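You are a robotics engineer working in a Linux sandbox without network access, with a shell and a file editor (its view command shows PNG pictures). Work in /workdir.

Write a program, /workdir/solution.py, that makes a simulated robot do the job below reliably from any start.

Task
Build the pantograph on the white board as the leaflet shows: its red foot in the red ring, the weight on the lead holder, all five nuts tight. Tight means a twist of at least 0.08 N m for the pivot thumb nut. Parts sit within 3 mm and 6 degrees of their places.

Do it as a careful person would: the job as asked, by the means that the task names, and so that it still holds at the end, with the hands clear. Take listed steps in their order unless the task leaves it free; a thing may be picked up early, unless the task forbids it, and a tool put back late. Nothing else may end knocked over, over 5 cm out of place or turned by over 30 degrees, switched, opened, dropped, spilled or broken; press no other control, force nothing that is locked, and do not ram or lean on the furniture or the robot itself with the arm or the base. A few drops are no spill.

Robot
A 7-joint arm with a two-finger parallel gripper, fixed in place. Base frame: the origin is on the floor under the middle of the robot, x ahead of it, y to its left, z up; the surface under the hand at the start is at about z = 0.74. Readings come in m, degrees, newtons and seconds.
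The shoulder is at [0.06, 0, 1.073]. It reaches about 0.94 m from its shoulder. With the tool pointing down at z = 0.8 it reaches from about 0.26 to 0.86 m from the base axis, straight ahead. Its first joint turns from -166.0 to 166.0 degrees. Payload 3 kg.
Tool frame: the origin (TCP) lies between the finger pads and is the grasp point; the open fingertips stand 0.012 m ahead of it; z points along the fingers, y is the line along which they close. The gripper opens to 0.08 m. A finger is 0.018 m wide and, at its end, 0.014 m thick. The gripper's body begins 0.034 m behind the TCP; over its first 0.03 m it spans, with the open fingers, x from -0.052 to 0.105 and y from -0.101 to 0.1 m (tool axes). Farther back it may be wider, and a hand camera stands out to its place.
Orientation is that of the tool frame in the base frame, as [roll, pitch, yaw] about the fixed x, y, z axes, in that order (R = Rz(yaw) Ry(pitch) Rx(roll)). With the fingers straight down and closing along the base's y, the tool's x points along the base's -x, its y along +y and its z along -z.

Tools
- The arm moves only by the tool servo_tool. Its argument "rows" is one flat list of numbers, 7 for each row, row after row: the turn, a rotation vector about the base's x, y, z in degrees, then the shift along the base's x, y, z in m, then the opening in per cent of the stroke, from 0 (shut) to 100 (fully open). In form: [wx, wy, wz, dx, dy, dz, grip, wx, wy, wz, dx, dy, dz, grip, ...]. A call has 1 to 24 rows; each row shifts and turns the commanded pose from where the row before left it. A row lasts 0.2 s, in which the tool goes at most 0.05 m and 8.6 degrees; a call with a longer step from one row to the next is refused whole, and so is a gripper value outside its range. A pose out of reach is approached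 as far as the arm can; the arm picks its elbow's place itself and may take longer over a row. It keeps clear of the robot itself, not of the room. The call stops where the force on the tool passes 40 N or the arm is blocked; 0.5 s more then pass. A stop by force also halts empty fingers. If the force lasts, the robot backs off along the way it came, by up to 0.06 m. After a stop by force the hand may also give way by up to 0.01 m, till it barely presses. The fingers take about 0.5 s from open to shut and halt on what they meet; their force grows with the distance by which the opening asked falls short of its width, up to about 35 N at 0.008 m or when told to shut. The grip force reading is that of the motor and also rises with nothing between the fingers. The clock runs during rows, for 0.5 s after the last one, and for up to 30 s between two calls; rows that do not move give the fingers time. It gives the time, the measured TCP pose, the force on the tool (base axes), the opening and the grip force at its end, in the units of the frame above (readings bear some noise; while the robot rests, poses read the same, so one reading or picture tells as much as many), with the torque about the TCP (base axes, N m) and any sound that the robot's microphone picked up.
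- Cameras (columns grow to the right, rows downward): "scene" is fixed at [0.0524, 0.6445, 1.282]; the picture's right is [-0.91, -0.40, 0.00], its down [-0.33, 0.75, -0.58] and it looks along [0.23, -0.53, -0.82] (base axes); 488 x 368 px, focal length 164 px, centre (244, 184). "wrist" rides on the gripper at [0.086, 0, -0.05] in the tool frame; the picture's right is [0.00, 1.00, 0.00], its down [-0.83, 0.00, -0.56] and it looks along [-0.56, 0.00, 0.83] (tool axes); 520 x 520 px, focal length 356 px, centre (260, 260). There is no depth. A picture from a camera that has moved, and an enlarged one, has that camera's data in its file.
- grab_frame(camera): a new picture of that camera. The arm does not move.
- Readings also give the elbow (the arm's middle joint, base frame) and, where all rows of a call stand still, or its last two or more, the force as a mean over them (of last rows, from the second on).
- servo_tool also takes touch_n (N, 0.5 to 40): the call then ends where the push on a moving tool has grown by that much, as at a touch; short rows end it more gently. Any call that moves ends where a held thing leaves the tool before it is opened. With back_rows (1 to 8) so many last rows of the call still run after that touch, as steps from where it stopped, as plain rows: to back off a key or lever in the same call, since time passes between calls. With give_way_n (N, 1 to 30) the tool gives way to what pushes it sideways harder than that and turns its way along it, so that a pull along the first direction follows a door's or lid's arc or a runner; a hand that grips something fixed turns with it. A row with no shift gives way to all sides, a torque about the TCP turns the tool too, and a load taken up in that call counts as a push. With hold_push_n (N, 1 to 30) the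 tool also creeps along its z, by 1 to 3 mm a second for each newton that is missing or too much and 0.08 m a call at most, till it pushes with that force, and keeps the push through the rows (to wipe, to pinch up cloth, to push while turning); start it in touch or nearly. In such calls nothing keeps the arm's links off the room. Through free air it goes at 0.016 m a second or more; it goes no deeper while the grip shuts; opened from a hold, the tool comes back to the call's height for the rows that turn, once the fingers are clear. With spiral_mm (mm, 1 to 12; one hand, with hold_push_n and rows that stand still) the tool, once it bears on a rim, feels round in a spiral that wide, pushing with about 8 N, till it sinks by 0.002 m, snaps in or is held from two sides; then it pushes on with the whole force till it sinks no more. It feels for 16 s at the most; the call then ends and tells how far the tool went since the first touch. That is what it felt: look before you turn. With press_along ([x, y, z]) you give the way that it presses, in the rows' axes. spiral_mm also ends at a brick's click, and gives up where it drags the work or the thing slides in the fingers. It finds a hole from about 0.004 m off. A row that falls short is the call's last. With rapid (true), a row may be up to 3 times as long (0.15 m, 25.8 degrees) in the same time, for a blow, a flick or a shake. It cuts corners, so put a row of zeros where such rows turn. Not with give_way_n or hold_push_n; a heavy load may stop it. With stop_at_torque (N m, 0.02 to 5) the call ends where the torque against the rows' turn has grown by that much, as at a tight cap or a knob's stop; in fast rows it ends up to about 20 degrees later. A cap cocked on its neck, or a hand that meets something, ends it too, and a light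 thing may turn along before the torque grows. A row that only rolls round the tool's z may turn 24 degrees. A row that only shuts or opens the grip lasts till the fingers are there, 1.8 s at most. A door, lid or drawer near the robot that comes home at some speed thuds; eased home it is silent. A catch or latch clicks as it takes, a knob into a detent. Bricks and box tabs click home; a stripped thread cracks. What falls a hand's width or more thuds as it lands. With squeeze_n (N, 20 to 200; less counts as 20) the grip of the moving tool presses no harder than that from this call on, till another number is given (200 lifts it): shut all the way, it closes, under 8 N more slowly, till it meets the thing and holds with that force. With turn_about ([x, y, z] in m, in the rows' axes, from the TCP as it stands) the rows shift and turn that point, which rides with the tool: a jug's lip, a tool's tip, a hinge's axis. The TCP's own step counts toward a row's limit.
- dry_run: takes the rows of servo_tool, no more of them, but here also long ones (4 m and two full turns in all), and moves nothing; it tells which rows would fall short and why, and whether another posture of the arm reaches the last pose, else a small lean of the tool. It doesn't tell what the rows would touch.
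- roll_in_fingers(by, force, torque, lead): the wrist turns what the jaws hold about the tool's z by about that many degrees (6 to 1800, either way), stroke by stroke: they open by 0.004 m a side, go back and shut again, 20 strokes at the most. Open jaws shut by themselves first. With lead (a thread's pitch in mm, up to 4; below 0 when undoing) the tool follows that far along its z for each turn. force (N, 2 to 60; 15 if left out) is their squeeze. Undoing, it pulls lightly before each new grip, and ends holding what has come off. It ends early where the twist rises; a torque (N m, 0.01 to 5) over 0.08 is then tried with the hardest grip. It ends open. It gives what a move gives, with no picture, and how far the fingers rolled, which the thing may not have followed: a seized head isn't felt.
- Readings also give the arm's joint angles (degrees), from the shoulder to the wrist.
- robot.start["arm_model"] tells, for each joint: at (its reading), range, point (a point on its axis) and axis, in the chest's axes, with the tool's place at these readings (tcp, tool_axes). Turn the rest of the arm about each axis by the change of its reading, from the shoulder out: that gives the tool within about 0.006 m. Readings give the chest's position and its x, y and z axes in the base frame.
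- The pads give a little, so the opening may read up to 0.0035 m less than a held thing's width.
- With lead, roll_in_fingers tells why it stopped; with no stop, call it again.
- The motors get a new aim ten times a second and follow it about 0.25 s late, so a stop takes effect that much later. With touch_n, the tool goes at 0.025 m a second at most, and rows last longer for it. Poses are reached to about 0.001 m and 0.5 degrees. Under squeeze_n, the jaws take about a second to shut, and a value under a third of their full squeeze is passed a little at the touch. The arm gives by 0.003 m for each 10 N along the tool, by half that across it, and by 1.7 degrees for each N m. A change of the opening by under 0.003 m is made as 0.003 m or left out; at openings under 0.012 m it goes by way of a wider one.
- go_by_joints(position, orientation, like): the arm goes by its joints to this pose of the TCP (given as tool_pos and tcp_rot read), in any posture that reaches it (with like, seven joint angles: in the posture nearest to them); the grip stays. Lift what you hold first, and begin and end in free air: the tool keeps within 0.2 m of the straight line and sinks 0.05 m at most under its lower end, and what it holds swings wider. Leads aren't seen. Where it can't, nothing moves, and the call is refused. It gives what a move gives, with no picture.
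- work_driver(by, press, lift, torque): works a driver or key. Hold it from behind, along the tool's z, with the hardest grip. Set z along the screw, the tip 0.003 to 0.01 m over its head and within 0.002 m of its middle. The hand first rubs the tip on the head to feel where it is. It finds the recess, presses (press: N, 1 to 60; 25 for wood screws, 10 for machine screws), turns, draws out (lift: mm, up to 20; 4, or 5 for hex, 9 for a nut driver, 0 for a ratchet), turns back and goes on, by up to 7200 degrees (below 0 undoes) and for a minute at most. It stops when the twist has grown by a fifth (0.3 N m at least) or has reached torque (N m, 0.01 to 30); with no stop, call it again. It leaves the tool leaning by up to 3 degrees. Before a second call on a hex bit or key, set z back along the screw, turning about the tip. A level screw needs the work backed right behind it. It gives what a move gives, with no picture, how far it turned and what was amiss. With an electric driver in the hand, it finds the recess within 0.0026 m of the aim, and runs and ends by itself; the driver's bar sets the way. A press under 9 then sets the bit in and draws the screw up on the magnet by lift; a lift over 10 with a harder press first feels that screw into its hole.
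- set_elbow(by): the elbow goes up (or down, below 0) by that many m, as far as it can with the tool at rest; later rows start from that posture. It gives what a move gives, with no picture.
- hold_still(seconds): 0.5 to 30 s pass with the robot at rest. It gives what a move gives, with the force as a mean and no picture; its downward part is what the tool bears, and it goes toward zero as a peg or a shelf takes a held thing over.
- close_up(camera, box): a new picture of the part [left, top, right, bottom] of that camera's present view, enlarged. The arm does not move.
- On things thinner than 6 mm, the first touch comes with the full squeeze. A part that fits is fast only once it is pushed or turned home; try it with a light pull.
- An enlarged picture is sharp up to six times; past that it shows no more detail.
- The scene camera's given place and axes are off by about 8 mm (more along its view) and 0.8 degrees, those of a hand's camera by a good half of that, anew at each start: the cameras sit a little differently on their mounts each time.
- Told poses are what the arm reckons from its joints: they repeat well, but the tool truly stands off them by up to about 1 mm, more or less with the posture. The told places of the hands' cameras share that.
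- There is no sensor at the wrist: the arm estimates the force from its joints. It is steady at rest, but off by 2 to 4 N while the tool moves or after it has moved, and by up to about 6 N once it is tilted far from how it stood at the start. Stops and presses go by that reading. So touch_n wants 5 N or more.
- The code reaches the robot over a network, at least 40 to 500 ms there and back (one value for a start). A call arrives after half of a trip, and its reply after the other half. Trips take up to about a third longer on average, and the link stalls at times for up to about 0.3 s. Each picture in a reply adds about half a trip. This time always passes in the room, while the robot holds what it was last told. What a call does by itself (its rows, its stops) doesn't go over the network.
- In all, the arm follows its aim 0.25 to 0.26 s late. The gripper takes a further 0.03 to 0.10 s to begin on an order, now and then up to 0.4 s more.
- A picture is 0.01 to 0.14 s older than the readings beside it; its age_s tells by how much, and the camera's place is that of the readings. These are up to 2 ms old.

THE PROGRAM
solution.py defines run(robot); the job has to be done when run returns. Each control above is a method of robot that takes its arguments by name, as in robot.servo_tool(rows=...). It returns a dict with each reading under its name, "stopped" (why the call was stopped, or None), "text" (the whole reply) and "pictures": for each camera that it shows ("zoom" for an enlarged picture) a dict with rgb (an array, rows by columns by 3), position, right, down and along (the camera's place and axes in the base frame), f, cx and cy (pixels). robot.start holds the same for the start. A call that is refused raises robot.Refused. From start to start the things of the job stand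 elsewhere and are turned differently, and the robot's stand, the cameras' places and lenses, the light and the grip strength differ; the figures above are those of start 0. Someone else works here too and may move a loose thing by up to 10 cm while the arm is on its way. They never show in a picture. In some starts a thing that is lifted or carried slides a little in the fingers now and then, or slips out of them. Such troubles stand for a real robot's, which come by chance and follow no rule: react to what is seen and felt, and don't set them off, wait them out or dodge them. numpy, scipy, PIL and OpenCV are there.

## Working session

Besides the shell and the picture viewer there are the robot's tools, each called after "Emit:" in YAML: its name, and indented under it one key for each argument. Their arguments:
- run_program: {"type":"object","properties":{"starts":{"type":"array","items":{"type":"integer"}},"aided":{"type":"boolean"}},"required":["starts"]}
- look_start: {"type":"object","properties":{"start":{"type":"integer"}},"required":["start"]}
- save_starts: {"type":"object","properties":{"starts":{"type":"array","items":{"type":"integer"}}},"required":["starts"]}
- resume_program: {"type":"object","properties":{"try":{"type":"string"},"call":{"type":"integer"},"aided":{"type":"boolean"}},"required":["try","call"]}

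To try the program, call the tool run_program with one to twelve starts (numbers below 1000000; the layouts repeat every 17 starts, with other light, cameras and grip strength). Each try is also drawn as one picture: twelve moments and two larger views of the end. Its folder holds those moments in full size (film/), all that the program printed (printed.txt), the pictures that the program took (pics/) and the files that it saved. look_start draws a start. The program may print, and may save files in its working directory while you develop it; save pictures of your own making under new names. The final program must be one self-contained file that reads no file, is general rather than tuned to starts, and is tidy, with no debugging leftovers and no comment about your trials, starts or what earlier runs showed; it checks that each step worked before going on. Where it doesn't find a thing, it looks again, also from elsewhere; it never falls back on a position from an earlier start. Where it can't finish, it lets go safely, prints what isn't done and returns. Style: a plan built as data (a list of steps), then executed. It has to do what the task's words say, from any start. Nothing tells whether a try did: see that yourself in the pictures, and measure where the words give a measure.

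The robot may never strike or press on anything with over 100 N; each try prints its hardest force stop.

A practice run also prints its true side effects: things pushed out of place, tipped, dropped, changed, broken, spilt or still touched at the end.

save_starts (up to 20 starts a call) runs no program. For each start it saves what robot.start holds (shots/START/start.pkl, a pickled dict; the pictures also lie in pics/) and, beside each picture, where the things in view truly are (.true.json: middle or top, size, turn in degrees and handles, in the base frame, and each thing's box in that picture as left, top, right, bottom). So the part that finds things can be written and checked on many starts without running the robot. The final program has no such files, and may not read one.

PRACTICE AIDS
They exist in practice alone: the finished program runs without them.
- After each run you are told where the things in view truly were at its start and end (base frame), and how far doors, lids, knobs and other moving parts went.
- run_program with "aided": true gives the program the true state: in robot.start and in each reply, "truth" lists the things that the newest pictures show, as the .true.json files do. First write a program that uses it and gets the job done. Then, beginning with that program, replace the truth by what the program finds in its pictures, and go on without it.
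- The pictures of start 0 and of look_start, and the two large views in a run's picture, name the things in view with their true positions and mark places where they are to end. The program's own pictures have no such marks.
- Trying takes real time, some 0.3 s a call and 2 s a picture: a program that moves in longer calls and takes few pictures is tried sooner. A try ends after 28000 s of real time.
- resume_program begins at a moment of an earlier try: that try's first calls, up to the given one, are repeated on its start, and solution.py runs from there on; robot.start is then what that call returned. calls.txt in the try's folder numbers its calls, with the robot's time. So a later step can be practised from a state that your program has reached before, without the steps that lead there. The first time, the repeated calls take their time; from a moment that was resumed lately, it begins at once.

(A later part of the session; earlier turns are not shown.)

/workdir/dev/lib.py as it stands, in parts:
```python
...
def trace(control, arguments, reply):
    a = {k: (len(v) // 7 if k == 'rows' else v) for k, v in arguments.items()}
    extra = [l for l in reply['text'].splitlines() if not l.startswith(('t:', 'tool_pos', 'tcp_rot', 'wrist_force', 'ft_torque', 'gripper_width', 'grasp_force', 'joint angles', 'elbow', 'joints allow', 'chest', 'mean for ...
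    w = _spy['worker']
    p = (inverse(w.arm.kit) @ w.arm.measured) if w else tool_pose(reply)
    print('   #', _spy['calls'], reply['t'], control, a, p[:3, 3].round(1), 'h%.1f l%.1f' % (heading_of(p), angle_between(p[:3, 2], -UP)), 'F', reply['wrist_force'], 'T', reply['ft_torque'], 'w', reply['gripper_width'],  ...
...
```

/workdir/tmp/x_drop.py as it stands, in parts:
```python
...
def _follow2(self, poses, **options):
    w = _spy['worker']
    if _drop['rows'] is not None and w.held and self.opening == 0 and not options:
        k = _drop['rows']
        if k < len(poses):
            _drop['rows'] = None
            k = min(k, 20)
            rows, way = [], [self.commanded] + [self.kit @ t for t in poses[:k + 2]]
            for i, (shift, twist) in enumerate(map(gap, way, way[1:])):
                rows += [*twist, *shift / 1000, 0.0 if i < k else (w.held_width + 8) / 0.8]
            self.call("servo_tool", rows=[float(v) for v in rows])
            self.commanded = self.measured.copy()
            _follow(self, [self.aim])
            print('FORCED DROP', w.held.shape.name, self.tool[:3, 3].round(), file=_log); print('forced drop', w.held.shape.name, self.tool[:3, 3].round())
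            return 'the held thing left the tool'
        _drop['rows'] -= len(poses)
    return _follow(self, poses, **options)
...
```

Emit:
run_program:
  starts: [60,58,66,55,57,69,72,73,74,80,81,82]
  aided: true

```text
start 60: the program ran to its end; ended at 761 s after 474 calls; force stops 0; side effects: none; picture: runs/030_start60/film.png
truly, at the start (base frame, m): long pale bar middle [0.227, 0.46, 0.765], turned -130.0 degrees; short pale bar middle [0.173, 0.506, 0.765], turned 45.0 degrees; long dark bar middle [0.616, 0.149, 0.769], turned 45.0 degrees; short dark bar middle [0.619, 0.06, 0.764], turned 45.0 degrees; ring weight middle [0.699, 0.129, 0.755], turned -174.0 degrees; pivot thumb nut middle [0.819, 0.151, 0.755], turned 78.0 degrees; pivot thumb nut middle [0.629, 0.006, 0.755], turned 23.0 degrees; pivot thumb nut middle [0.689, 0.054, 0.755], turned -28.0 degrees; pivot thumb nut middle [0.782, 0.206, 0.755], turned -33.0 degrees; pivot thumb nut middle [0.741, 0.081, 0.755], turned -24.0 degrees; white drawing board middle [0.438, 0.325, 0.764], turned -45.0 degrees; pantograph kit board middle [0.438, 0.325, 0.76], turned -45.0 degrees
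truly, at the end (base frame, m): long pale bar middle [0.386, 0.427, 0.775], turned 22.0 degrees; short pale bar middle [0.426, 0.315, 0.775], turned 45.0 degrees; long dark bar middle [0.468, 0.356, 0.777], turned -105.0 degrees; short dark bar middle [0.584, 0.121, 0.767], turned 55.0 degrees; ring weight middle [0.699, 0.129, 0.755], turned -174.0 degrees; pivot thumb nut middle [0.819, 0.151, 0.755], turned 78.0 degrees; pivot thumb nut middle [0.629, 0.006, 0.755], turned 23.0 degrees; pivot thumb nut middle [0.689, 0.054, 0.755], turned -28.0 degrees; pivot thumb nut middle [0.782, 0.206, 0.755], turned -33.0 degrees; pivot thumb nut middle [0.741, 0.081, 0.755], turned -24.0 degrees; white drawing board middle [0.438, 0.325, 0.764], turned -45.0 degrees; pantograph kit board middle [0.438, 0.325, 0.76], turned -45.0 degrees; yellow t-shirt middle [0.917, 0.266, 0.762], its own corners (two of the hem, then the upper outer ends) [[0.898, 0.214, 0.743], [0.916, 0.273, 0.742], [0.984, 0.246, 0.741], [0.805, 0.317, 0.741]], the middle of its top edge [0.924, 0.323, 0.742], 22% lying open; pantograph leaflet middle [0.681, 0.57, 0.873], turned -37.0 degrees
long dark bar on the top and right studs: the long dark bar did not go onto the stud with its washer
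short dark bar on the left and red studs: the stud with its washer is not seen in its place
short dark bar on the left and red studs: the long pale bar is not seen in its place
short dark bar on the left and red studs: the stud with its washer is not seen in its place
short dark bar on the left and red studs: the short dark bar is not in the fingers
short dark bar on the left and red studs: the stud with its washer is not seen in its place
short dark bar on the left and red studs: the long pale bar is not seen in its place
short dark bar on the left and red studs: the stud with its washer is not seen in its place
short dark bar on the left and red studs: the long pale bar is not seen in its place
short dark bar on the left and red studs: the short dark bar is not seen in the fingers
short dark bar on the left and red studs: the short dark bar is not in the fingers
Giving up: 10 attempts failed
Not done: short dark bar on the left and red studs

start 58: the program ran to its end; ended at 1354 s after 993 calls; force stops 0; side effects: none; picture: runs/030_start58/film.png
truly, at the start (base frame, m): long pale bar middle [0.33, 0.656, 0.765], turned 43.0 degrees; short pale bar middle [0.209, 0.612, 0.765], turned 45.0 degrees; nylon washer middle [0.127, 0.629, 0.759], turned -45.0 degrees; nylon washer middle [0.17, 0.672, 0.759], turned -45.0 degrees; nylon washer middle [0.212, 0.714, 0.759], turned -45.0 degrees; long dark bar middle [0.651, 0.255, 0.769], turned 45.0 degrees; short dark bar middle [0.654, 0.166, 0.764], turned 45.0 degrees; lead holder middle [0.329, 0.732, 0.789], turned -45.0 degrees; ring weight middle [0.803, 0.265, 0.755], turned -128.0 degrees; pivot thumb nut middle [0.668, 0.121, 0.755], turned -137.0 degrees; pivot thumb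 nut middle [0.587, 0.075, 0.75], turned -167.0 degrees; pivot thumb nut middle [0.757, 0.209, 0.755], turned 79.0 degrees; pivot thumb nut middle [0.803, 0.327, 0.755], turned 65.0 degrees; white drawing board middle [0.474, 0.431, 0.764], turned -45.0 degrees; pantograph kit board middle [0.474, 0.431, 0.76], turned -45.0 degrees
truly, at the end (base frame, m): long pale bar middle [0.432, 0.498, 0.775], turned 5.0 degrees; short pale bar middle [0.481, 0.383, 0.775], turned 5.0 degrees; long dark bar middle [0.541, 0.388, 0.777], turned -95.0 degrees; short dark bar middle [0.427, 0.438, 0.781], turned 85.0 degrees; lead holder middle [0.532, 0.269, 0.799], turned -45.0 degrees; ring weight middle [0.532, 0.269, 0.823], turned -41.0 degrees; pivot thumb nut middle [0.432, 0.498, 0.791], turned 167.0 degrees; pivot thumb nut middle [0.422, 0.378, 0.791], turned 109.0 degrees; pivot thumb nut middle [0.541, 0.388, 0.791], turned 178.0 degrees; pivot thumb nut middle [0.312, 0.488, 0.78], turned -17.0 degrees; pivot thumb nut middle [0.552, 0.508, 0.791], turned -12.0 degrees; white drawing board middle [0.475, 0.431, 0.764], turned -45.0 degrees; pantograph kit board middle [0.474, 0.431, 0.76], turned -45.0 degrees; pantograph leaflet middle [0.697, 0.693, 0.873], turned -51.0 degrees
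short pale bar with its red foot in the ring: the short pale bar is not seated
short pale bar with its red foot in the ring: the short pale bar is not in the fingers
long dark bar on the top and right studs: the long dark bar did not go onto the stud with its washer
forced drop short dark bar [  49. -108.   64.]
short dark bar on the left and red studs: the short dark bar is not in the fingers
forced drop lead holder [-316.  109.   88.]
lead holder in the sleeve: the lead holder is not in the fingers
forced drop weight [146. -41. 155.]
weight on the lead holder: the weight is not in the fingers

start 66: the program ran to its end; ended at 1723 s after 1004 calls; force stops 0; side effects: none; picture: runs/030_start66/film.png
truly, at the start (base frame, m): long pale bar middle [0.351, 0.519, 0.765], turned 46.0 degrees; short pale bar middle [0.084, 0.52, 0.756], turned 51.0 degrees; nylon washer middle [0.127, 0.488, 0.759], turned -45.0 degrees; nylon washer middle [0.17, 0.53, 0.759], turned -45.0 degrees; nylon washer middle [0.212, 0.573, 0.759], turned -45.0 degrees; nylon washer middle [0.255, 0.615, 0.759], turned -45.0 degrees; long dark bar middle [0.651, 0.114, 0.769], turned 45.0 degrees; short dark bar middle [0.654, 0.025, 0.764], turned 45.0 degrees; lead holder middle [0.329, 0.59, 0.789], turned -45.0 degrees; ring weight middle [0.728, 0.101, 0.755], turned -93.0 degrees; pivot thumb nut middle [0.583, -0.068, 0.748], turned -49.0 degrees; pivot thumb nut middle [0.703, -0.014, 0.755], turned -83.0 degrees; pivot thumb nut middle [0.749, 0.05, 0.755], turned -150.0 degrees; pivot thumb nut middle [0.815, 0.164, 0.755], turned 147.0 degrees; pivot thumb nut middle [0.831, 0.103, 0.755], turned -45.0 degrees; white drawing board middle [0.474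, 0.29, 0.764], turned -45.0 degrees
truly, at the end (base frame, m): long pale bar middle [0.432, 0.356, 0.775], turned 5.0 degrees; short pale bar middle [0.481, 0.242, 0.775], turned 5.0 degrees; long dark bar middle [0.541, 0.246, 0.777], turned -95.0 degrees; short dark bar middle [0.426, 0.296, 0.781], turned 85.0 degrees; lead holder middle [0.531, 0.128, 0.799], turned 47.0 degrees; ring weight middle [0.532, 0.129, 0.823], turned -108.0 degrees; pivot thumb nut middle [0.541, 0.247, 0.791], turned -160.0 degrees; pivot thumb nut middle [0.312, 0.346, 0.78], turned 177.0 degrees; pivot thumb nut middle [0.551, 0.366, 0.791], turned 86.0 degrees; pivot thumb nut middle [0.421, 0.236, 0.791], turned 44.0 degrees; pivot thumb nut middle [0.432, 0.356, 0.791], turned -126.0 degrees; white drawing board middle [0.474, 0.289, 0.764], turned -45.0 degrees; pantograph kit board middle [0.474, 0.29, 0.76], turned -45.0 degrees; pantograph leaflet middle [0.707, 0.477, 0.873], turned -46.0 degrees
washer on the red stud: the washer is not in the fingers
forced drop long dark bar [113.  73.  71.]
long dark bar on the top and right studs: the long dark bar is not in the fingers
nut tight on the red stud: the nut is not in the fingers
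forced drop lead holder [ 13.  14. 126.]
lead holder in the sleeve: the lead holder is not in the fingers
forced drop lead holder [ 2. 22. 58.]
lead holder in the sleeve: the lead holder is not in the fingers

start 55: the program ran to its end; ended at 1661 s after 1024 calls; force stops 0; side effects: none; picture: runs/030_start55/film.png
truly, at the start (base frame, m): long pale bar middle [0.191, 0.502, 0.765], turned 45.0 degrees; short pale bar middle [0.081, 0.476, 0.765], turned -154.0 degrees; long dark bar middle [0.545, 0.149, 0.769], turned 45.0 degrees; short dark bar middle [0.548, 0.06, 0.764], turned 45.0 degrees; ring weight middle [0.606, 0.043, 0.755], turned 103.0 degrees; pivot thumb nut middle [0.555, -0.032, 0.755], turned -45.0 degrees; pivot thumb nut middle [0.726, 0.172, 0.755], turned 14.0 degrees; pivot thumb nut middle [0.658, 0.1, 0.755], turned -56.0 degrees; pivot thumb nut middle [0.485, -0.042, 0.748], turned 147.0 degrees; pivot thumb nut middle [0.635, 0.137, 0.755], turned 139.0 degrees; white drawing board middle [0.368, 0.325, 0.764], turned -45.0 degrees; pantograph kit board middle [0.368, 0.325, 0.76], turned -45.0 degrees; pantograph leaflet middle [0.596, 0.55, 0.873], turned -42.0 degrees
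truly, at the end (base frame, m): long pale bar middle [0.326, 0.392, 0.775], turned 5.0 degrees; short pale bar middle [0.375, 0.277, 0.775], turned 4.0 degrees; long dark bar middle [0.435, 0.28, 0.777], turned -95.0 degrees; short dark bar middle [0.32, 0.332, 0.781], turned 85.0 degrees; lead holder middle [0.382, 0.6, 0.746], turned -144.0 degrees; ring weight middle [0.606, 0.043, 0.755], turned 103.0 degrees; pantograph leaflet middle [0.596, 0.55, 0.873], turned -42.0 degrees; white drawing board middle [0.368, 0.325, 0.764], turned -45.0 degrees; pantograph kit board middle [0.368, 0.325, 0.76], turned -45.0 degrees
forced drop short pale bar [-108.   17.   52.]
short pale bar with its red foot in the ring: the short pale bar is not in the fingers
forced drop nut [-56.  -0.  84.]
nut tight on the left stud: the nut is not in the fingers
forced drop lead holder [-65.  30. 118.]
lead holder in the sleeve: the lead holder is not in the fingers
lead holder in the sleeve: the hand has no room to take the lead holder
lead holder in the sleeve: the hand has no room to take the lead holder
lead holder in the sleeve: the hand has no room to take the lead holder
lead holder in the sleeve: the hand has no room to take the lead holder
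lead holder in the sleeve: the hand has no room to take the lead holder
lead holder in the sleeve: the hand has no room to take the lead holder
lead holder in the sleeve: the hand has no room to take the lead holder
lead holder in the sleeve: the hand has no room to take the lead holder
lead holder in the sleeve: the hand has no room to take the lead holder
Giving up: 10 attempts failed
Not done: lead holder in the sleeve

start 57: the program ran to its end; ended at 1402 s after 980 calls; force stops 0; side effects: none; picture: runs/030_start57/film.png
truly, at the start (base frame, m): long pale bar middle [0.332, 0.502, 0.765], turned 45.0 degrees; short pale bar middle [0.221, 0.666, 0.76], turned 67.0 degrees; long dark bar middle [0.704, 0.163, 0.769], turned -128.0 degrees; short dark bar middle [0.689, 0.06, 0.764], turned 45.0 degrees; ring weight middle [0.837, 0.208, 0.755], turned 80.0 degrees; pivot thumb nut middle [0.775, 0.118, 0.755], turned 81.0 degrees; pivot thumb nut middle [0.688, -0.023, 0.755], turned -107.0 degrees; pivot thumb nut middle [0.756, 0.064, 0.755], turned -33.0 degrees; pivot thumb nut middle [0.886, 0.168, 0.755], turned 59.0 degrees; pivot thumb nut middle [0.571, -0.008, 0.746], turned -28.0 degrees; white drawing board middle [0.509, 0.325, 0.764], turned -45.0 degrees; pantograph kit board middle [0.509, 0.325, 0.76], turned -45.0 degrees
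truly, at the end (base frame, m): long pale bar middle [0.466, 0.392, 0.775], turned 5.0 degrees; short pale bar middle [0.516, 0.277, 0.775], turned 5.0 degrees; long dark bar middle [0.575, 0.28, 0.777], turned -95.0 degrees; short dark bar middle [0.461, 0.332, 0.781], turned 85.0 degrees; ring weight middle [0.838, 0.208, 0.755], turned 80.0 degrees; pivot thumb nut middle [0.691, -0.05, 0.755], turned 172.0 degrees; pivot thumb nut middle [0.346, 0.382, 0.78], turned -75.0 degrees; pivot thumb nut middle [0.571, 0.268, 0.791], turned -85.0 degrees; white drawing board middle [0.509, 0.325, 0.764], turned -45.0 degrees; pantograph kit board middle [0.509, 0.325, 0.76], turned -45.0 degrees; yellow t-shirt middle [0.988, 0.266, 0.762], its own corners (two of the hem, then the upper outer ends) [[0.969, 0.215, 0.743], [0.986, 0.273, 0.742], [1.054, 0.246, 0.741], [0.875, 0.317, 0.741]], the middle of its top edge [0.995, 0.323, 0.742], 22% lying open
forced drop long pale bar [-225.  -32.   35.]
long pale bar on the post: the long pale bar is not in the fingers
short pale bar with its red foot in the ring: the short pale bar is not in the fingers
forced drop nut [ 31. -17.  58.]
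nut tight on the post: the nut is not in the fingers
nut tight on the left stud: the nut is not in the fingers
nut tight on the right stud: the nut is not in the fingers
nut tight on the right stud: the nut has slid in the fingers
nut tight on the right stud: the nut is not seen on its stud
nut tight on the right stud: the nut did not go onto the stud in its hole
nut tight on the right stud: the nut did not go onto the stud in its hole
nut tight on the right stud: the nut did not go onto the stud in its hole
nut tight on the right stud: the nut did not go onto the stud in its hole
nut tight on the right stud: the nut did not go onto the stud in its hole
nut tight on the right stud: the nut did not go onto the stud in its hole
nut tight on the right stud: the nut did not go onto the stud in its hole
Giving up: 10 attempts failed
Not done: nut tight on the right stud

start 69: the program ran to its end; ended at 1249 s after 868 calls; force stops 0; side effects: none; picture: runs/030_start69/film.png
truly, at the start (base frame, m): long pale bar middle [0.726, 0.156, 0.765], turned 0.0 degrees; short pale bar middle [0.58, 0.235, 0.765], turned 0.0 degrees; nylon washer middle [0.535, 0.305, 0.759], turned -90.0 degrees; nylon washer middle [0.595, 0.305, 0.759], turned -90.0 degrees; nylon washer middle [0.655, 0.305, 0.759], turned -90.0 degrees; nylon washer middle [0.715, 0.305, 0.759], turned -90.0 degrees; long dark bar middle [0.641, -0.33, 0.769], turned 0.0 degrees; short dark bar middle [0.58, -0.395, 0.764], turned 0.0 degrees; lead holder middle [0.75, 0.235, 0.789], turned -90.0 degrees; ring weight middle [0.778, -0.453, 0.755], turned -176.0 degrees; pivot thumb nut middle [0.557, -0.446, 0.755], turned -117.0 degrees; pivot thumb nut middle [0.479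, -0.456, 0.755], turned 158.0 degrees; pivot thumb nut middle [0.608, -0.463, 0.755], turned 26.0 degrees
truly, at the end (base frame, m): long pale bar middle [0.656, -0.002, 0.775], turned -40.0 degrees; short pale bar middle [0.61, -0.119, 0.775], turned -41.0 degrees; long dark bar middle [0.655, -0.158, 0.777], turned -140.0 degrees; short dark bar middle [0.61, -0.041, 0.781], turned 40.0 degrees; lead holder middle [0.564, -0.234, 0.799], turned -105.0 degrees; ring weight middle [0.564, -0.234, 0.823], turned -161.0 degrees; pivot thumb nut middle [0.655, -0.158, 0.791], turned 142.0 degrees; pivot thumb nut middle [0.564, -0.08, 0.791], turned 124.0 degrees; pivot thumb nut middle [0.656, -0.002, 0.791], turned -85.0 degrees; pivot thumb nut middle [0.748, -0.08, 0.791], turned -61.0 degrees; pivot thumb nut middle [0.565, 0.075, 0.78], turned -93.0 degrees; white drawing board middle [0.64, -0.08, 0.764], turned -90.0 degrees; pantograph kit board middle [0.64, -0.08, 0.76], turned -90.0 degrees; pantograph leaflet middle [0.948, -0.093, 0.873], turned -90.0 degrees
nut tight on the top stud: the nut is not in the fingers

start 72: the program ran to its end; ended at 1287 s after 882 calls; force stops 0; side effects: none; picture: runs/030_start72/film.png
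truly, at the start (base frame, m): long pale bar middle [0.191, 0.502, 0.765], turned 45.0 degrees; short pale bar middle [0.081, 0.476, 0.765], turned -154.0 degrees; long dark bar middle [0.545, 0.149, 0.769], turned 45.0 degrees; short dark bar middle [0.548, 0.06, 0.764], turned 45.0 degrees; ring weight middle [0.606, 0.043, 0.755], turned 103.0 degrees; pivot thumb nut middle [0.555, -0.032, 0.755], turned -45.0 degrees; pivot thumb nut middle [0.726, 0.172, 0.755], turned 14.0 degrees; pivot thumb nut middle [0.658, 0.101, 0.755], turned -56.0 degrees; pivot thumb nut middle [0.485, -0.042, 0.748], turned 147.0 degrees; pivot thumb nut middle [0.635, 0.137, 0.755], turned 139.0 degrees; white drawing board middle [0.368, 0.325, 0.764], turned -45.0 degrees
truly, at the end (base frame, m): long pale bar middle [0.327, 0.391, 0.775], turned 5.0 degrees; short pale bar middle [0.376, 0.277, 0.775], turned 5.0 degrees; long dark bar middle [0.436, 0.281, 0.777], turned -95.0 degrees; short dark bar middle [0.322, 0.332, 0.781], turned 85.0 degrees; lead holder middle [0.425, 0.163, 0.799], turned -45.0 degrees; ring weight middle [0.425, 0.164, 0.823], turned 58.0 degrees; pivot thumb nut middle [0.436, 0.282, 0.791], turned -164.0 degrees; pivot thumb nut middle [0.447, 0.401, 0.791], turned -66.0 degrees; pivot thumb nut middle [0.327, 0.391, 0.791], turned -150.0 degrees; pivot thumb nut middle [0.317, 0.272, 0.791], turned 78.0 degrees; pivot thumb nut middle [0.207, 0.382, 0.78], turned 29.0 degrees; white drawing board middle [0.37, 0.325, 0.764], turned -45.0 degrees; pantograph kit board middle [0.369, 0.325, 0.76], turned -45.0 degrees; pantograph leaflet middle [0.596, 0.55, 0.873], turned -42.0 degrees
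short dark bar on the left and red studs: the short dark bar did not go onto the stud with its washer

start 73: the program ran to its end; ended at 1977 s after 1083 calls; force stops 0; side effects: none; picture: runs/030_start73/film.png
truly, at the start (base frame, m): long pale bar middle [0.226, 0.608, 0.765], turned 45.0 degrees; short pale bar middle [0.138, 0.612, 0.765], turned 45.0 degrees; nylon washer middle [0.056, 0.629, 0.759], turned -45.0 degrees; nylon washer middle [0.099, 0.672, 0.759], turned -45.0 degrees; nylon washer middle [0.141, 0.714, 0.759], turned -45.0 degrees; nylon washer middle [0.184, 0.757, 0.759], turned -45.0 degrees; long dark bar middle [0.58, 0.255, 0.769], turned 45.0 degrees; short dark bar middle [0.583, 0.166, 0.764], turned 45.0 degrees; lead holder middle [0.258, 0.732, 0.789], turned -45.0 degrees; ring weight middle [0.769, 0.255, 0.755], turned -159.0 degrees; pivot thumb nut middle [0.532, 0.05, 0.746], turned -136.0 degrees; pivot thumb nut middle [0.713, 0.218, 0.755], turned -127.0 degrees; white drawing board middle [0.403, 0.431, 0.764], turned -45.0 degrees; pantograph kit board middle [0.403, 0.431, 0.76], turned -45.0 degrees
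truly, at the end (base frame, m): long pale bar middle [0.362, 0.498, 0.775], turned 5.0 degrees; short pale bar middle [0.411, 0.383, 0.775], turned 5.0 degrees; long dark bar middle [0.471, 0.386, 0.777], turned -95.0 degrees; short dark bar middle [0.357, 0.438, 0.781], turned 85.0 degrees; lead holder middle [0.46, 0.269, 0.799], turned -45.0 degrees; ring weight middle [0.46, 0.269, 0.823], turned -129.0 degrees; pivot thumb nut middle [0.351, 0.378, 0.791], turned 145.0 degrees; pivot thumb nut middle [0.471, 0.388, 0.791], turned 43.0 degrees; pivot thumb nut middle [0.242, 0.488, 0.78], turned -152.0 degrees; pivot thumb nut middle [0.362, 0.498, 0.791], turned 122.0 degrees; pivot thumb nut middle [0.481, 0.507, 0.791], turned -4.0 degrees; white drawing board middle [0.404, 0.431, 0.764], turned -45.0 degrees; pantograph kit board middle [0.404, 0.431, 0.76], turned -45.0 degrees; pantograph leaflet middle [0.552, 0.724, 0.873], turned -47.0 degrees
short pale bar with its red foot in the ring: no short pale bar was found
short pale bar with its red foot in the ring: no short pale bar was found
short pale bar with its red foot in the ring: no short pale bar was found
short pale bar with its red foot in the ring: no short pale bar was found
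short pale bar with its red foot in the ring: no short pale bar was found
short pale bar with its red foot in the ring: no short pale bar was found

start 74: the program ran to its end; ended at 1418 s after 878 calls; force stops 0; side effects: none; picture: runs/030_start74/film.png
truly, at the start (base frame, m): long pale bar middle [0.332, 0.502, 0.765], turned 45.0 degrees; short pale bar middle [0.221, 0.666, 0.76], turned 67.0 degrees; nylon washer middle [0.163, 0.523, 0.759], turned -45.0 degrees; nylon washer middle [0.205, 0.566, 0.759], turned -45.0 degrees; nylon washer middle [0.247, 0.608, 0.759], turned -45.0 degrees; nylon washer middle [0.29, 0.651, 0.759], turned -45.0 degrees; long dark bar middle [0.704, 0.163, 0.769], turned -128.0 degrees; short dark bar middle [0.689, 0.06, 0.764], turned 45.0 degrees; lead holder middle [0.364, 0.626, 0.789], turned -45.0 degrees; ring weight middle [0.837, 0.208, 0.755], turned 80.0 degrees; pivot thumb nut middle [0.688, -0.023, 0.755], turned -107.0 degrees; pivot thumb nut middle [0.886, 0.168, 0.755], turned 59.0 degrees; pivot thumb nut middle [0.571, -0.008, 0.746], turned -28.0 degrees
truly, at the end (base frame, m): long pale bar middle [0.467, 0.392, 0.775], turned 5.0 degrees; short pale bar middle [0.516, 0.277, 0.775], turned 5.0 degrees; long dark bar middle [0.576, 0.282, 0.777], turned -95.0 degrees; short dark bar middle [0.462, 0.332, 0.781], turned 85.0 degrees; lead holder middle [0.566, 0.164, 0.799], turned -60.0 degrees; ring weight middle [0.566, 0.164, 0.823], turned 84.0 degrees; pivot thumb nut middle [0.586, 0.402, 0.791], turned -1.0 degrees; pivot thumb nut middle [0.457, 0.271, 0.791], turned 146.0 degrees; pivot thumb nut middle [0.347, 0.382, 0.78], turned -84.0 degrees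; pivot thumb nut middle [0.467, 0.392, 0.791], turned -21.0 degrees; pivot thumb nut middle [0.576, 0.282, 0.791], turned -86.0 degrees; white drawing board middle [0.51, 0.325, 0.764], turned -45.0 degrees; pantograph kit board middle [0.509, 0.325, 0.76], turned -45.0 degrees; pantograph leaflet middle [0.748, 0.529, 0.873], turned -43.0 degrees
short dark bar on the left and red studs: the short dark bar did not go onto the stud with its washer
short dark bar on the left and red studs: the short dark bar did not go onto the stud with its washer
nut tight on the top stud: the nut is no longer where it was

start 80: the program ran to its end; ended at 1465 s after 893 calls; force stops 0; side effects: none; picture: runs/030_start80/film.png
truly, at the start (base frame, m): long pale bar middle [0.226, 0.608, 0.765], turned 45.0 degrees; short pale bar middle [0.094, 0.563, 0.76], turned 24.0 degrees; nylon washer middle [0.056, 0.629, 0.759], turned -45.0 degrees; nylon washer middle [0.099, 0.672, 0.759], turned -45.0 degrees; nylon washer middle [0.141, 0.714, 0.759], turned -45.0 degrees; nylon washer middle [0.184, 0.757, 0.759], turned -45.0 degrees; long dark bar middle [0.58, 0.255, 0.769], turned 45.0 degrees; short dark bar middle [0.583, 0.166, 0.764], turned 45.0 degrees; lead holder middle [0.258, 0.732, 0.789], turned -45.0 degrees; ring weight middle [0.747, 0.316, 0.755], turned 126.0 degrees; pivot thumb nut middle [0.763, 0.231, 0.755], turned 59.0 degrees; pivot thumb nut middle [0.476, 0.11, 0.751], turned -46.0 degrees; pivot thumb nut middle [0.637, 0.257, 0.755], turned 146.0 degrees; pivot thumb nut middle [0.536, 0.048, 0.751], turned 141.0 degrees; pivot thumb nut middle [0.699, 0.219, 0.755], turned 125.0 degrees; white drawing board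 middle [0.403, 0.431, 0.764], turned -45.0 degrees
truly, at the end (base frame, m): long pale bar middle [0.362, 0.498, 0.775], turned 5.0 degrees; short pale bar middle [0.411, 0.383, 0.775], turned 5.0 degrees; long dark bar middle [0.471, 0.387, 0.777], turned -95.0 degrees; short dark bar middle [0.356, 0.438, 0.781], turned 85.0 degrees; lead holder middle [0.461, 0.269, 0.799], turned -45.0 degrees; ring weight middle [0.461, 0.27, 0.823], turned 141.0 degrees; pivot thumb nut middle [0.362, 0.498, 0.791], turned -13.0 degrees; pivot thumb nut middle [0.481, 0.508, 0.791], turned 122.0 degrees; pivot thumb nut middle [0.471, 0.388, 0.791], turned 20.0 degrees; pivot thumb nut middle [0.352, 0.378, 0.791], turned 19.0 degrees; pivot thumb nut middle [0.242, 0.488, 0.78], turned 47.0 degrees; white drawing board middle [0.405, 0.431, 0.764], turned -45.0 degrees; pantograph kit board middle [0.404, 0.431, 0.76], turned -45.0 degrees; pantograph leaflet middle [0.591, 0.658, 0.873], turned -43.0 degrees
short dark bar on the left and red studs: the short dark bar did not go onto the stud with its washer
nut tight on the post: the nut is not in the fingers
weight on the lead holder: the weight is not seen in the fingers
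weight on the lead holder: the weight is not in the fingers

start 81: the program ran to its end; ended at 1590 s after 954 calls; force stops 0; side effects: none; picture: runs/030_start81/film.png
truly, at the start (base frame, m): long pale bar middle [0.262, 0.573, 0.765], turned 45.0 degrees; short pale bar middle [0.173, 0.576, 0.765], turned 45.0 degrees; nylon washer middle [0.092, 0.594, 0.759], turned -45.0 degrees; nylon washer middle [0.134, 0.636, 0.759], turned -45.0 degrees; nylon washer middle [0.177, 0.679, 0.759], turned -45.0 degrees; long dark bar middle [0.616, 0.22, 0.769], turned 45.0 degrees; short dark bar middle [0.619, 0.131, 0.764], turned 45.0 degrees; ring weight middle [0.759, 0.256, 0.755], turned 0.0 degrees; pivot thumb nut middle [0.614, 0.018, 0.755], turned 82.0 degrees; pivot thumb nut middle [0.738, 0.188, 0.755], turned 50.0 degrees; pivot thumb nut middle [0.698, 0.153, 0.755], turned -75.0 degrees; pivot thumb nut middle [0.687, 0.22, 0.755], turned 180.0 degrees; pivot thumb nut middle [0.788, 0.194, 0.755], turned 51.0 degrees; white drawing board middle [0.438, 0.396, 0.764], turned -45.0 degrees; pantograph kit board middle [0.438, 0.396, 0.76], turned -45.0 degrees
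truly, at the end (base frame, m): long pale bar middle [0.394, 0.463, 0.775], turned 5.0 degrees; short pale bar middle [0.444, 0.348, 0.775], turned 5.0 degrees; long dark bar middle [0.503, 0.352, 0.777], turned -95.0 degrees; short dark bar middle [0.389, 0.403, 0.781], turned 85.0 degrees; lead holder middle [0.494, 0.234, 0.799], turned -69.0 degrees; ring weight middle [0.495, 0.234, 0.823], turned 30.0 degrees; pivot thumb nut middle [0.504, 0.353, 0.791], turned -13.0 degrees; pivot thumb nut middle [0.275, 0.453, 0.78], turned 17.0 degrees; pivot thumb nut middle [0.514, 0.473, 0.791], turned -148.0 degrees; pivot thumb nut middle [0.384, 0.343, 0.791], turned 56.0 degrees; pivot thumb nut middle [0.394, 0.463, 0.791], turned -45.0 degrees; white drawing board middle [0.437, 0.396, 0.764], turned -45.0 degrees; pantograph kit board middle [0.438, 0.396, 0.76], turned -45.0 degrees; pantograph leaflet middle [0.681, 0.631, 0.873], turned -53.0 degrees

start 82: the program ran to its end; ended at 1848 s after 1007 calls; force stops 0; side effects: none; picture: runs/030_start82/film.png
truly, at the start (base frame, m): long pale bar middle [0.368, 0.467, 0.765], turned 45.0 degrees; short pale bar middle [0.325, 0.528, 0.765], turned 60.0 degrees; long dark bar middle [0.722, 0.114, 0.769], turned 45.0 degrees; short dark bar middle [0.725, 0.025, 0.764], turned 45.0 degrees; ring weight middle [0.868, 0.125, 0.755], turned 130.0 degrees; pivot thumb nut middle [0.699, -0.059, 0.755], turned 50.0 degrees; pivot thumb nut middle [0.788, 0.118, 0.755], turned -64.0 degrees; pivot thumb nut middle [0.795, 0.037, 0.755], turned 180.0 degrees; pivot thumb nut middle [0.757, -0.02, 0.755], turned 142.0 degrees; white drawing board middle [0.544, 0.29, 0.764],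 turned -45.0 degrees; pantograph kit board middle [0.544, 0.29, 0.76], turned -45.0 degrees
truly, at the end (base frame, m): long pale bar middle [0.502, 0.357, 0.775], turned 4.0 degrees; short pale bar middle [0.551, 0.243, 0.775], turned 5.0 degrees; long dark bar middle [0.611, 0.246, 0.777], turned -95.0 degrees; short dark bar middle [0.497, 0.297, 0.781], turned 85.0 degrees; lead holder middle [0.601, 0.128, 0.799], turned -74.0 degrees; ring weight middle [0.602, 0.128, 0.823], turned 175.0 degrees; pivot thumb nut middle [0.382, 0.347, 0.78], turned -32.0 degrees; pivot thumb nut middle [0.622, 0.366, 0.791], turned -114.0 degrees; pivot thumb nut middle [0.502, 0.357, 0.791], turned 169.0 degrees; pivot thumb nut middle [0.611, 0.247, 0.791], turned 94.0 degrees; pivot thumb nut middle [0.492, 0.238, 0.791], turned 63.0 degrees; white drawing board middle [0.545, 0.29, 0.764], turned -45.0 degrees; pantograph kit board middle [0.544, 0.29, 0.76], turned -45.0 degrees; pantograph leaflet middle [0.725, 0.58, 0.873], turned -39.0 degrees
long dark bar on the top and right studs: the studs do not stand as far apart as the holes
```

```bash
cd /workdir; awk '/STEP long dark/{f=1} f' runs/030_start60/trace.txt | grep -v set_elbow | sed 's/ T \[[^]]*\]//; s/servo_tool //; s/ q -\?[0-9]* -\?[0-9]* -\?[0-9]*//' | cut -c1-175 | head -75
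```

```text
STEP long dark bar on the top and right studs
   # 210 353.0 {'rows': 1} [ -0.7 -75.5  74. ] h-225.2 l0.1 F [1.7, 1.1, -0.2] w 0.0801 0.1 
   # 211 356.2 {'rows': 11} [247.5  27.3 226.9] h-255.0 l30.1 F [-0.7, -0.3, -0.5] w 0.0801 0.1 
   # 213 361.6 {'rows': 10} [296.9 -22.1 164.7] h-209.8 l0.3 F [-0.6, 0.1, -0.4] w 0.0801 0.0 
040 inspect long dark bar fit 0.76 at [ 250.1 -120.2   10. ] yaw 90.02 tilt 0.3 ERR [ 0.  -0.9  0.4] yaw 0.03 tilt 0
   # 215 364.9 {'rows': 1} [297.1 -22.3 165.3] h-210.2 l0.3 F [-0.6, -0.1, -0.5] w 0.0356 0.0 
   # 216 367.4 {'rows': 8} [250.4   8.1  87.5] h89.6 l0.3 F [-0.9, -0.7, -0.8] w 0.0356 0.1 
041 before grasp long dark bar fit 0.75 at [ 249.8 -119.8   10.1] yaw 90.00 tilt 0.2 d [ 0.36  0.18 -0.03] [ 0.    0.09 -0.02] ERR [-0.2 -0.6  0.4] yaw 0.01 tilt 0
   # 218 369.4 {'rows': 3} [249.  -41.8  42.5] h-269.7 l0.4 F [0.9, -0.3, 0.7] w 0.0356 0.0 
   # 219 370.5 {'rows': 1} [249.8 -41.9  32. ] h89.8 l0.2 F [-0.3, 0.8, 0.8] w 0.0356 0.1 
   # 220 372.4 {'rows': 5, 'touch_n': 8} [250.  -41.5  17.1] h89.9 l0.2 F [-0.2, 1.0, 0.6] w 0.0356 0.1 
   # 221 373.6 {'rows': 1, 'squeeze_n': 200} [249.9 -41.6  17. ] h89.9 l0.2 F [-0.2, 0.9, 0.7] w 0.0213 22.9 
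   # 222 375.0 {'rows': 3} [249.8 -41.7  34.8] h89.9 l0.2 F [-0.4, 0.5, -0.4] w 0.0213 22.9 
042 in hand long dark bar fit 0.84 at [ 250.6 -120.4   29.1] yaw 90.10 tilt 0.1 d [-0.05  0.3   0.91] [-0.04  0.2   0.44] ERR [ 0.4 -1.2  0.8] yaw 0.11 tilt 0
   # 224 376.8 {'rows': 1} [250.6 -42.7  44.4] h89.7 l0.1 F [-0.1, 0.5, -0.6] w 0.0213 22.5 
   # 225 381.2 {'rows': 18} [86.3 78.3 73.4] h-49.5 l0.1 F [0.4, -0.4, -0.7] w 0.0213 23.0 
   # 228 384.6 {'rows': 4} [ 4.4  9.7 73.8] h-50.1 l0.1 F [0.1, -0.9, -1.8] w 0.0213 23.0 
043 seat stud with its washer fit 0.66 at [ -0.2 108.9   0.3] yaw -0.00 tilt 0.1 d [-0.18  0.64  0.27] [ 0.08 -0.04  0.  ]
044 seat stud with its washer fit 0.53 at [76.1 17.9  0.1] yaw -0.00 tilt 0.0 d [-1.43  1.24  0.05] [-0.01  0.02  0.  ]
   # 230 386.9 {'rows': 3} [49.8 48.8 48.8] h-50.5 l0.2 F [-1.0, 0.9, -1.4] w 0.0213 22.8 
045 in hand long dark bar fit 0.77 at [ -0.3 108.8  42.7] yaw -50.22 tilt 0.1 d [ 0.09 -0.07 -0.51] [ 0.01  0.13 -0.1 ] ERR [-0.3 -0.1  0.4] yaw -0.21 tilt 0
   # 232 389.2 {'rows': 1} [49.6 49.4 39.6] h-50.5 l0.2 F [-0.9, 1.4, -0.9] w 0.0213 23.1 
hover miss [ 0.01  0.09 14.68] [ 0.06  0.08 -0.07]
   # 233 391.1 {'rows': 5, 'touch_n': 6} [49.7 50.1 31.4] h-50.5 l0.1 F [-0.8, 0.5, -0.9] w 0.0213 23.3 stopped in row 5: the force on the tool changed by as much as was asked
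lowered 6.38
046 in hand long dark bar fit 0.82 at [ -0.3 110.4  30. ] yaw -50.14 tilt 2.5 d [-0.28  0.08 -0.68] [ 0.03  2.37 -0.02] ERR [-0.3  0.3  0.6] yaw -0.13 tilt 3
   # 235 393.5 {'rows': 5} [50.2 49.9 55.5] h-50.5 l0.1 F [-0.6, 0.5, -1.7] w 0.0213 23.4 
047 in hand long dark bar fit 0.80 at [ -0.3 110.4  53.9] yaw -50.21 tilt 2.8 d [-0.11 -0.12 -0.54] [-0.03  0.29 -0.08] ERR [-0.5  0.2  0.9] yaw -0.20 tilt 3
TROUBLE the long dark bar did not go onto the stud with its washer
STEP long dark bar on the top and right studs
   # 237 396.2 {'rows': 6} [ 49.1  49.2 109.6] h-50.5 l0.1 F [0.4, -0.4, -1.8] w 0.0213 23.3 
   # 238 400.8 {'rows': 18} [249.9 -40.2  43. ] h89.4 l3.2 F [-1.0, 0.2, -1.2] w 0.0213 22.9 
   # 239 401.8 {'rows': 1} [250.1 -40.9  33.8] h89.9 l3.1 F [0.3, 0.4, -1.1] w 0.0213 22.9 
   # 240 403.8 {'rows': 6, 'touch_n': 6} [249.9 -40.1  16.7] h89.8 l3.5 F [-0.5, 0.6, 1.2] w 0.0213 22.8 
   # 241 405.0 {'rows': 1} [249.4 -41.   15.8] h89.8 l3.4 F [-0.9, 0.2, -0.5] w 0.0304 0.0 
   # 242 406.8 {'rows': 5} [248.9 -41.5  60.2] h89.9 l3.4 F [-0.7, -0.1, -1.7] w 0.0304 0.1 
   # 243 408.0 {'rows': 1} [249.2 -41.5  60.3] h89.8 l3.4 F [-0.8, 0.0, -1.6] w 0.0801 0.1 
   # 244 411.1 {'rows': 11} [  6.6  25.  230.5] h85.8 l29.8 F [0.9, -0.1, -0.2] w 0.0801 0.1 
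registered [-0.09  0.24 -0.  ]
048 review long pale bar fit 0.70 at [-154.1  -74.6    8. ] yaw 50.29 tilt 0.5 d [ 0.92  0.61 -0.88] [0.14 0.43 0.52] ERR [-0. -0. -1.] yaw 0.25 tilt 0
049 review short pale bar fit 0.77 at [ -0.6 -75.    8. ] yaw 50.42 tilt 0.3 d [-0.38  1.1   0.25] [-0.11 -0.24  0.64] ERR [-0.3 -0.7  0.2] yaw 0.38 tilt 0
050 review washer fit 0.94 at [-77.4  17.1  14.9] yaw 115.91 tilt 0.0 d [ 0.13  0.48 -0.08] [  0.03  -0.04 115.91] ERR [-0.1 -0.7  0.3] tilt 0
051 review washer fit 0.94 at [  0.1 109.8  14.9] yaw 116.70 tilt 0.1 d [ 0.1   1.54 -0.06] [ -0.07  -0.05 116.7 ] ERR [-0.3  0.   0.3] tilt 0
052 review washer fit 0.95 at [75.7 17.8 15. ] yaw 45.00 tilt 0.0 d [-1.75  1.17 -0.05] [-0.    0.04 45.  ] ERR [ 0.3 -0.1  0.4] tilt 0
053 review washer fit 0.97 at [ -0.6 -74.3  14.9] yaw 134.96 tilt 0.1 d [-0.6   0.7  -0.06] [ -0.1   -0.01 134.96] ERR [ 0.3 -0.2  0.3] tilt 0
aside [1.7  1.78]
   # 250 415.7 {'rows': 1} [  6.9  24.9 229.4] h85.7 l30.0 F [0.8, 0.1, -0.3] w 0.0421 0.1 
   # 251 418.4 {'rows': 9} [ -5.6 100.   84.7] h49.6 l0.3 F [-0.8, -0.4, -0.9] w 0.0421 0.1 
054 before grasp long pale bar fit 0.67 at [-153.3  -73.6    8. ] yaw 50.00 tilt 0.4 d [ 1.24 -0.57  0.04] [ 0.   -0.02 -0.29] ERR [ 1.2  0.5 -1. ] yaw -0.04 tilt 0
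   # 253 420.4 {'rows': 3} [-37.2  62.7  40.4] h49.4 l0.1 F [-0.3, 1.3, -1.2] w 0.0421 0.1 
   # 254 421.4 {'rows': 1} [-36.9  62.5  28.8] h49.5 l0.1 F [-0.8, 0.8, -0.9] w 0.0421 0.0 
   # 255 423.3 {'rows': 5, 'touch_n': 8} [-37.3  62.4  14.9] h49.5 l0.1 F [-0.9, 0.6, -1.1] w 0.0421 0.1 
   # 256 424.9 {'rows': 1} [-37.2  62.3  14.9] h49.5 l0.1 F [-0.8, 0.6, -1.0] w 0.038 0.1 
   # 257 426.4 {'rows': 1} [-37.2  62.3  14.9] h49.5 l0.1 F [-0.8, 0.6, -1.0] w 0.0341 0.1 
   # 258 427.9 {'rows': 1} [-37.2  62.3  14.9] h49.5 l0.1 F [-0.9, 0.6, -1.0] w 0.0299 0.0 
   # 259 429.4 {'rows': 1} [-37.2  62.3  14.9] h49.5 l0.1 F [-0.8, 0.6, -1.0] w 0.026 0.1 
   # 260 430.9 {'rows': 1} [-37.2  62.3  14.9] h49.5 l0.1 F [-0.9, 0.8, -0.9] w 0.0221 0.1 
   # 261 432.1 {'rows': 1} [-37.2  62.3  14.9] h49.5 l0.1 F [-0.8, 0.7, -1.0] w 0.0421 0.1 
   # 262 434.0 {'rows': 5} [-36.6  62.7  60.6] h49.5 l0.1 F [-0.7, 0.7, -1.1] w 0.0421 0.1 
   # 263 435.2 {'rows': 1} [-36.9  62.5  60.2] h49.5 l0.1 F [-1.1, 0.6, -1.1] w 0.0801 0.0 
   # 264 437.8 {'rows': 9} [  7.1  24.7 230.2] h86.0 l30.1 F [-1.1, -0.5, -0.7] w 0.0801 0.0 
registered [-0.07  0.18 -0.  ]
055 review long pale bar fit 0.70 at [-154.5  -74.8    8. ] yaw 49.55 tilt 0.4 d [ 0.53 -0.76 -0.84] [ 0.14  0.41 -0.22] ERR [-0.  -0.3 -0.9] yaw 0.49 tilt 0
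056 review short pale bar fit 0.76 at [ -0.4 -74.8   8. ] yaw 50.39 tilt 0.3 d [-0.1   1.05  0.25] [-0.11 -0.24  0.62] ERR [-0.2 -0.3  0.2] yaw 0.32 tilt 0
057 review washer fit 0.95 at [-76.7  16.5  14.9] yaw 112.94 tilt 0.0 d [ 0.78 -0.16 -0.06] [  0.02  -0.04 112.94] ERR [-0.2 -0.4  0.3] tilt 0
058 review washer fit 0.95 at [  2.3 107.2  14.9] yaw 114.47 tilt 0.1 d [ 2.26 -1.05 -0.05] [ -0.06  -0.05 114.47] ERR [0.4 0.4 0.4] tilt 0
059 review washer fit 0.97 at [75.9 17.7 15. ] yaw 45.00 tilt 0.0 d [-1.59  1.11 -0.02] [-0.    0.05 45.  ] ERR [ 0.4 -0.   0.4] tilt 0
060 review washer fit 0.98 at [ -0.5 -74.5  15. ] yaw 134.96 tilt 0.1 d [-0.47  0.54 -0.04] [ -0.1   -0.02 134.96] ERR [ 0.3 -0.2  0.4] tilt 0
aside [-1.23  1.7 ]
   # 270 442.3 {'rows': 1} [  7.1  25.  229.7] h85.6 l30.4 F [-1.0, -0.5, -0.6] w 0.0421 0.0 
   # 271 444.9 {'rows': 9} [90.4 32.  85.6] h49.6 l0.0 F [-0.7, 0.5, -0.4] w 0.0421 0.1 
061 before grasp short pale bar fit 0.79 at [ -0.4 -75.4   8. ] yaw 50.27 tilt 0.2 d [-0.48 -0.44  0.01] [ 0.02  0.03 -0.12] ERR [-0.2 -1.   0.2] yaw 0.21 tilt 0
   # 273 447.0 {'rows': 3} [58.6 -7.2 40.5] h49.9 l0.2 F [-0.3, 0.0, -0.5] w 0.0421 0.0 
   # 274 448.0 {'rows': 1} [58.1 -6.9 28.9] h49.9 l0.1 F [-0.3, -0.1, -1.3] w 0.0421 0.0 
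   # 275 449.8 {'rows': 5, 'touch_n': 8} [58.1 -6.7 14.9] h49.4 l0.1 F [-1.1, 0.1, -0.6] w 0.0421 0.0 
```

```bash
cd /workdir && cat > dev/tr.sh <<'EOF'
#!/bin/bash
# usage: tr.sh RUN_startS 'from-regex' nlines [all]
awk "/$2/{f=1} f" runs/$1/trace.txt | grep -v set_elbow | { [ -n "$4" ] && cat || grep -v '^   #'; } | sed "s/ T \[[^]]*\]//; s/servo_tool //; s/ q -\?[0-9]* -\?[0-9]* -\?[0-9]*//; s/{'rows': /{/; s/  */ /g" | cut -c1-${W:-150} | head -$3
EOF
chmod +x dev/tr.sh; dev/tr.sh 030_start60 '^062 ' 45 | grep -v 'review washer'
```

```text
062 review long pale bar fit 0.72 at [-154.5 -74.8 8. ] yaw 49.58 tilt 0.4 d [ 0.46 -0.66 -0.86] [ 0.14 0.4 -0.19] ERR [ 0.1 -0.3 -1. ] yaw 0.53 tilt 
063 review short pale bar fit 0.77 at [ -0.7 -74.8 8. ] yaw 49.37 tilt 0.2 d [-0.32 0.3 0.22] [-0.09 -0.21 -0.4 ] ERR [-0.2 -0.3 0.1] yaw 0.32 tilt 0
aside [-1.07 0.72]
068 find seated long dark bar fit 0.09 at [ -0.7 104.9 22.7] yaw -49.64 tilt 0.1 ERR [-172.3 9.7 12.5] yaw 40.31 tilt 0
069 inspect long dark bar fit 0.79 at [ 249.5 -117.8 11. ] yaw 89.90 tilt 0.3 ERR [-0.2 0.1 0.6] yaw -0.15 tilt 0
070 before grasp long dark bar fit 0.75 at [ 249.5 -118.2 11. ] yaw 89.92 tilt 0.3 d [-0.36 -0.01 -0.03] [-0. 0. 0.02] ERR [-0.2 -0.2 0.6] yaw -0.13 t
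071 in hand long dark bar fit 0.88 at [ 250.9 -119.5 30.4] yaw 90.37 tilt 0.5 d [-1.23 -0.11 0.89] [-0.01 0.27 0.06] ERR [ 0.2 -1.6 0.4] yaw 0.32 tilt
072 seat stud with its washer fit 0.64 at [ 1.5 107.7 0.2] yaw -0.00 tilt 0.0 d [ 1.51 -0.57 0.23] [-0.03 -0. -0. ]
073 seat stud with its washer fit 0.58 at [77.6 16.4 -0. ] yaw -0.00 tilt 0.0 d [ 0.1 -0.26 -0.01] [ 0.01 -0.01 0. ]
074 in hand long dark bar fit 0.82 at [ 1.2 107.6 43.7] yaw -50.12 tilt 0.2 d [ 0.07 -0.01 -0.25] [-0.03 0.13 -0.04] ERR [0. 0.5 1.1] yaw -0.17 tilt 0
hover miss [-0.27 -0.13 15.61] [-0.06 0.23 0.08]
lowered 0.3
075 in hand long dark bar fit 0.75 at [ 1.2 108.8 19.9] yaw -50.12 tilt 0.3 d [0.26 0. 0.12] [-0.08 -0.11 0.01] ERR [-0. 0.4 1.4] yaw -0.17 tilt 0
076 seated long dark bar fit 0.77 at [ -0.8 106.3 19.2] yaw -49.83 tilt 0.0 d [ 0.14 -1.82 0.17] [-0. -0.01 0.37] ERR [-0.1 -0.3 1.1] yaw 0.12 tilt 0
STEP short dark bar on the left and red studs
077 inspect short dark bar fit 0.84 at [ 314.6 -119.6 2. ] yaw 89.73 tilt 1.0 ERR [-0.1 -0.4 0.2] yaw -0.32 tilt 0
078 before grasp short dark bar fit 0.81 at [ 314.6 -119.6 2.2] yaw 89.96 tilt 1.0 d [0.02 0.23 0.18] [-0.01 -0.01 0.22] ERR [-0.4 -0.4 0.4] yaw -0.09
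079 in hand short dark bar fit 0.90 at [ 315.3 -120.2 20.7] yaw 90.02 tilt 0.7 d [-0.53 0.02 0.51] [ 0.04 -0.53 -0.22] ERR [ 0.2 -1.1 0.6] yaw -0.03 t
080 seat stud with its washer fit 0.21 at [-77.6 19.1 0.1] yaw 0.00 tilt 0.0 d [-0.12 2.48 0.06] [-0.01 -0. 0. ]
TROUBLE the stud with its washer is not seen in its place
STEP short dark bar on the left and red studs
registered [-0.71 -0.31 -0. ]
081 review long pale bar fit 0.29 at [-150.2 -79.1 8. ] yaw 50.95 tilt 0.4 d [-0.07 -3.83 -0.84] [0.14 0.4 1.17] ERR [ 34. -21.5 -0.9] yaw -16.07 tilt
TROUBLE the long pale bar is not seen in its place
STEP short dark bar on the left and red studs
082 find seated short dark bar fit 0.17 at [-79.3 15.6 21.6] yaw -49.66 tilt 0.9 ERR [-356.1 27.4 19.5] yaw 40.32 tilt 0
083 inspect short dark bar fit 0.85 at [314.3 2.1 2.4] yaw -89.36 tilt 0.8 ERR [-0.8 -0.4 0.9] yaw 0.62 tilt 0
084 before grasp short dark bar fit 0.89 at [314.7 0.8 2.4] yaw -89.68 tilt 0.8 d [1.22 0.1 0.04] [-0. -0.01 -0.32] ERR [-0.7 -1.6 0.9] yaw 0.31 tilt 
085 in hand short dark bar fit 0.91 at [314.8 1.1 20.3] yaw -89.65 tilt 0.6 d [-0.35 -0.02 0.07] [-0.01 -0.49 -0.05] ERR [ 0.1 -0.6 0.3] yaw 0.33 tilt
086 seat stud with its washer fit 0.16 at [-85.6 11.2 0. ] yaw 0.00 tilt 0.0 d [-8.11 -5.44 0.01] [-0. -0. 0.]
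TROUBLE the stud with its washer is not seen in its place
STEP short dark bar on the left and red studs
TROUBLE the short dark bar is not in the fingers
STEP short dark bar on the left and red studs
087 find seated short dark bar fit 0.16 at [-77.2 16.9 21.3] yaw -50.33 tilt 1.2 ERR [-288.1 12.7 15.9] yaw 31.65 tilt 12
088 inspect short dark bar fit 0.84 at [ 257.5 -101.1 16.1] yaw 98.19 tilt 11.5 ERR [-0.2 -0.2 -0. ] yaw 0.17 tilt 12
089 before grasp short dark bar fit 0.96 at [ 257.9 -101.8 16.4] yaw 98.26 tilt 11.5 d [-0.71 -0.26 0.14] [-0.01 -0.01 0.07] ERR [ 0.1 -0.8 0.3] yaw 0
090 in hand short dark bar fit 0.92 at [ 257.7 -102.4 35.8] yaw 98.29 tilt 11.5 d [-0.58 -0.06 0.7 ] [-0.06 -0.09 0.06] ERR [-0.1 -1.5 0.7] yaw 0.27 t
091 seat stud with its washer fit 0.17 at [-67.9 21.4 0.1] yaw -0.00 tilt 0.0 d [9.63 4.77 0.13] [-0. 0. -0.]
TROUBLE the stud with its washer is not seen in its place
STEP short dark bar on the left and red studs
```

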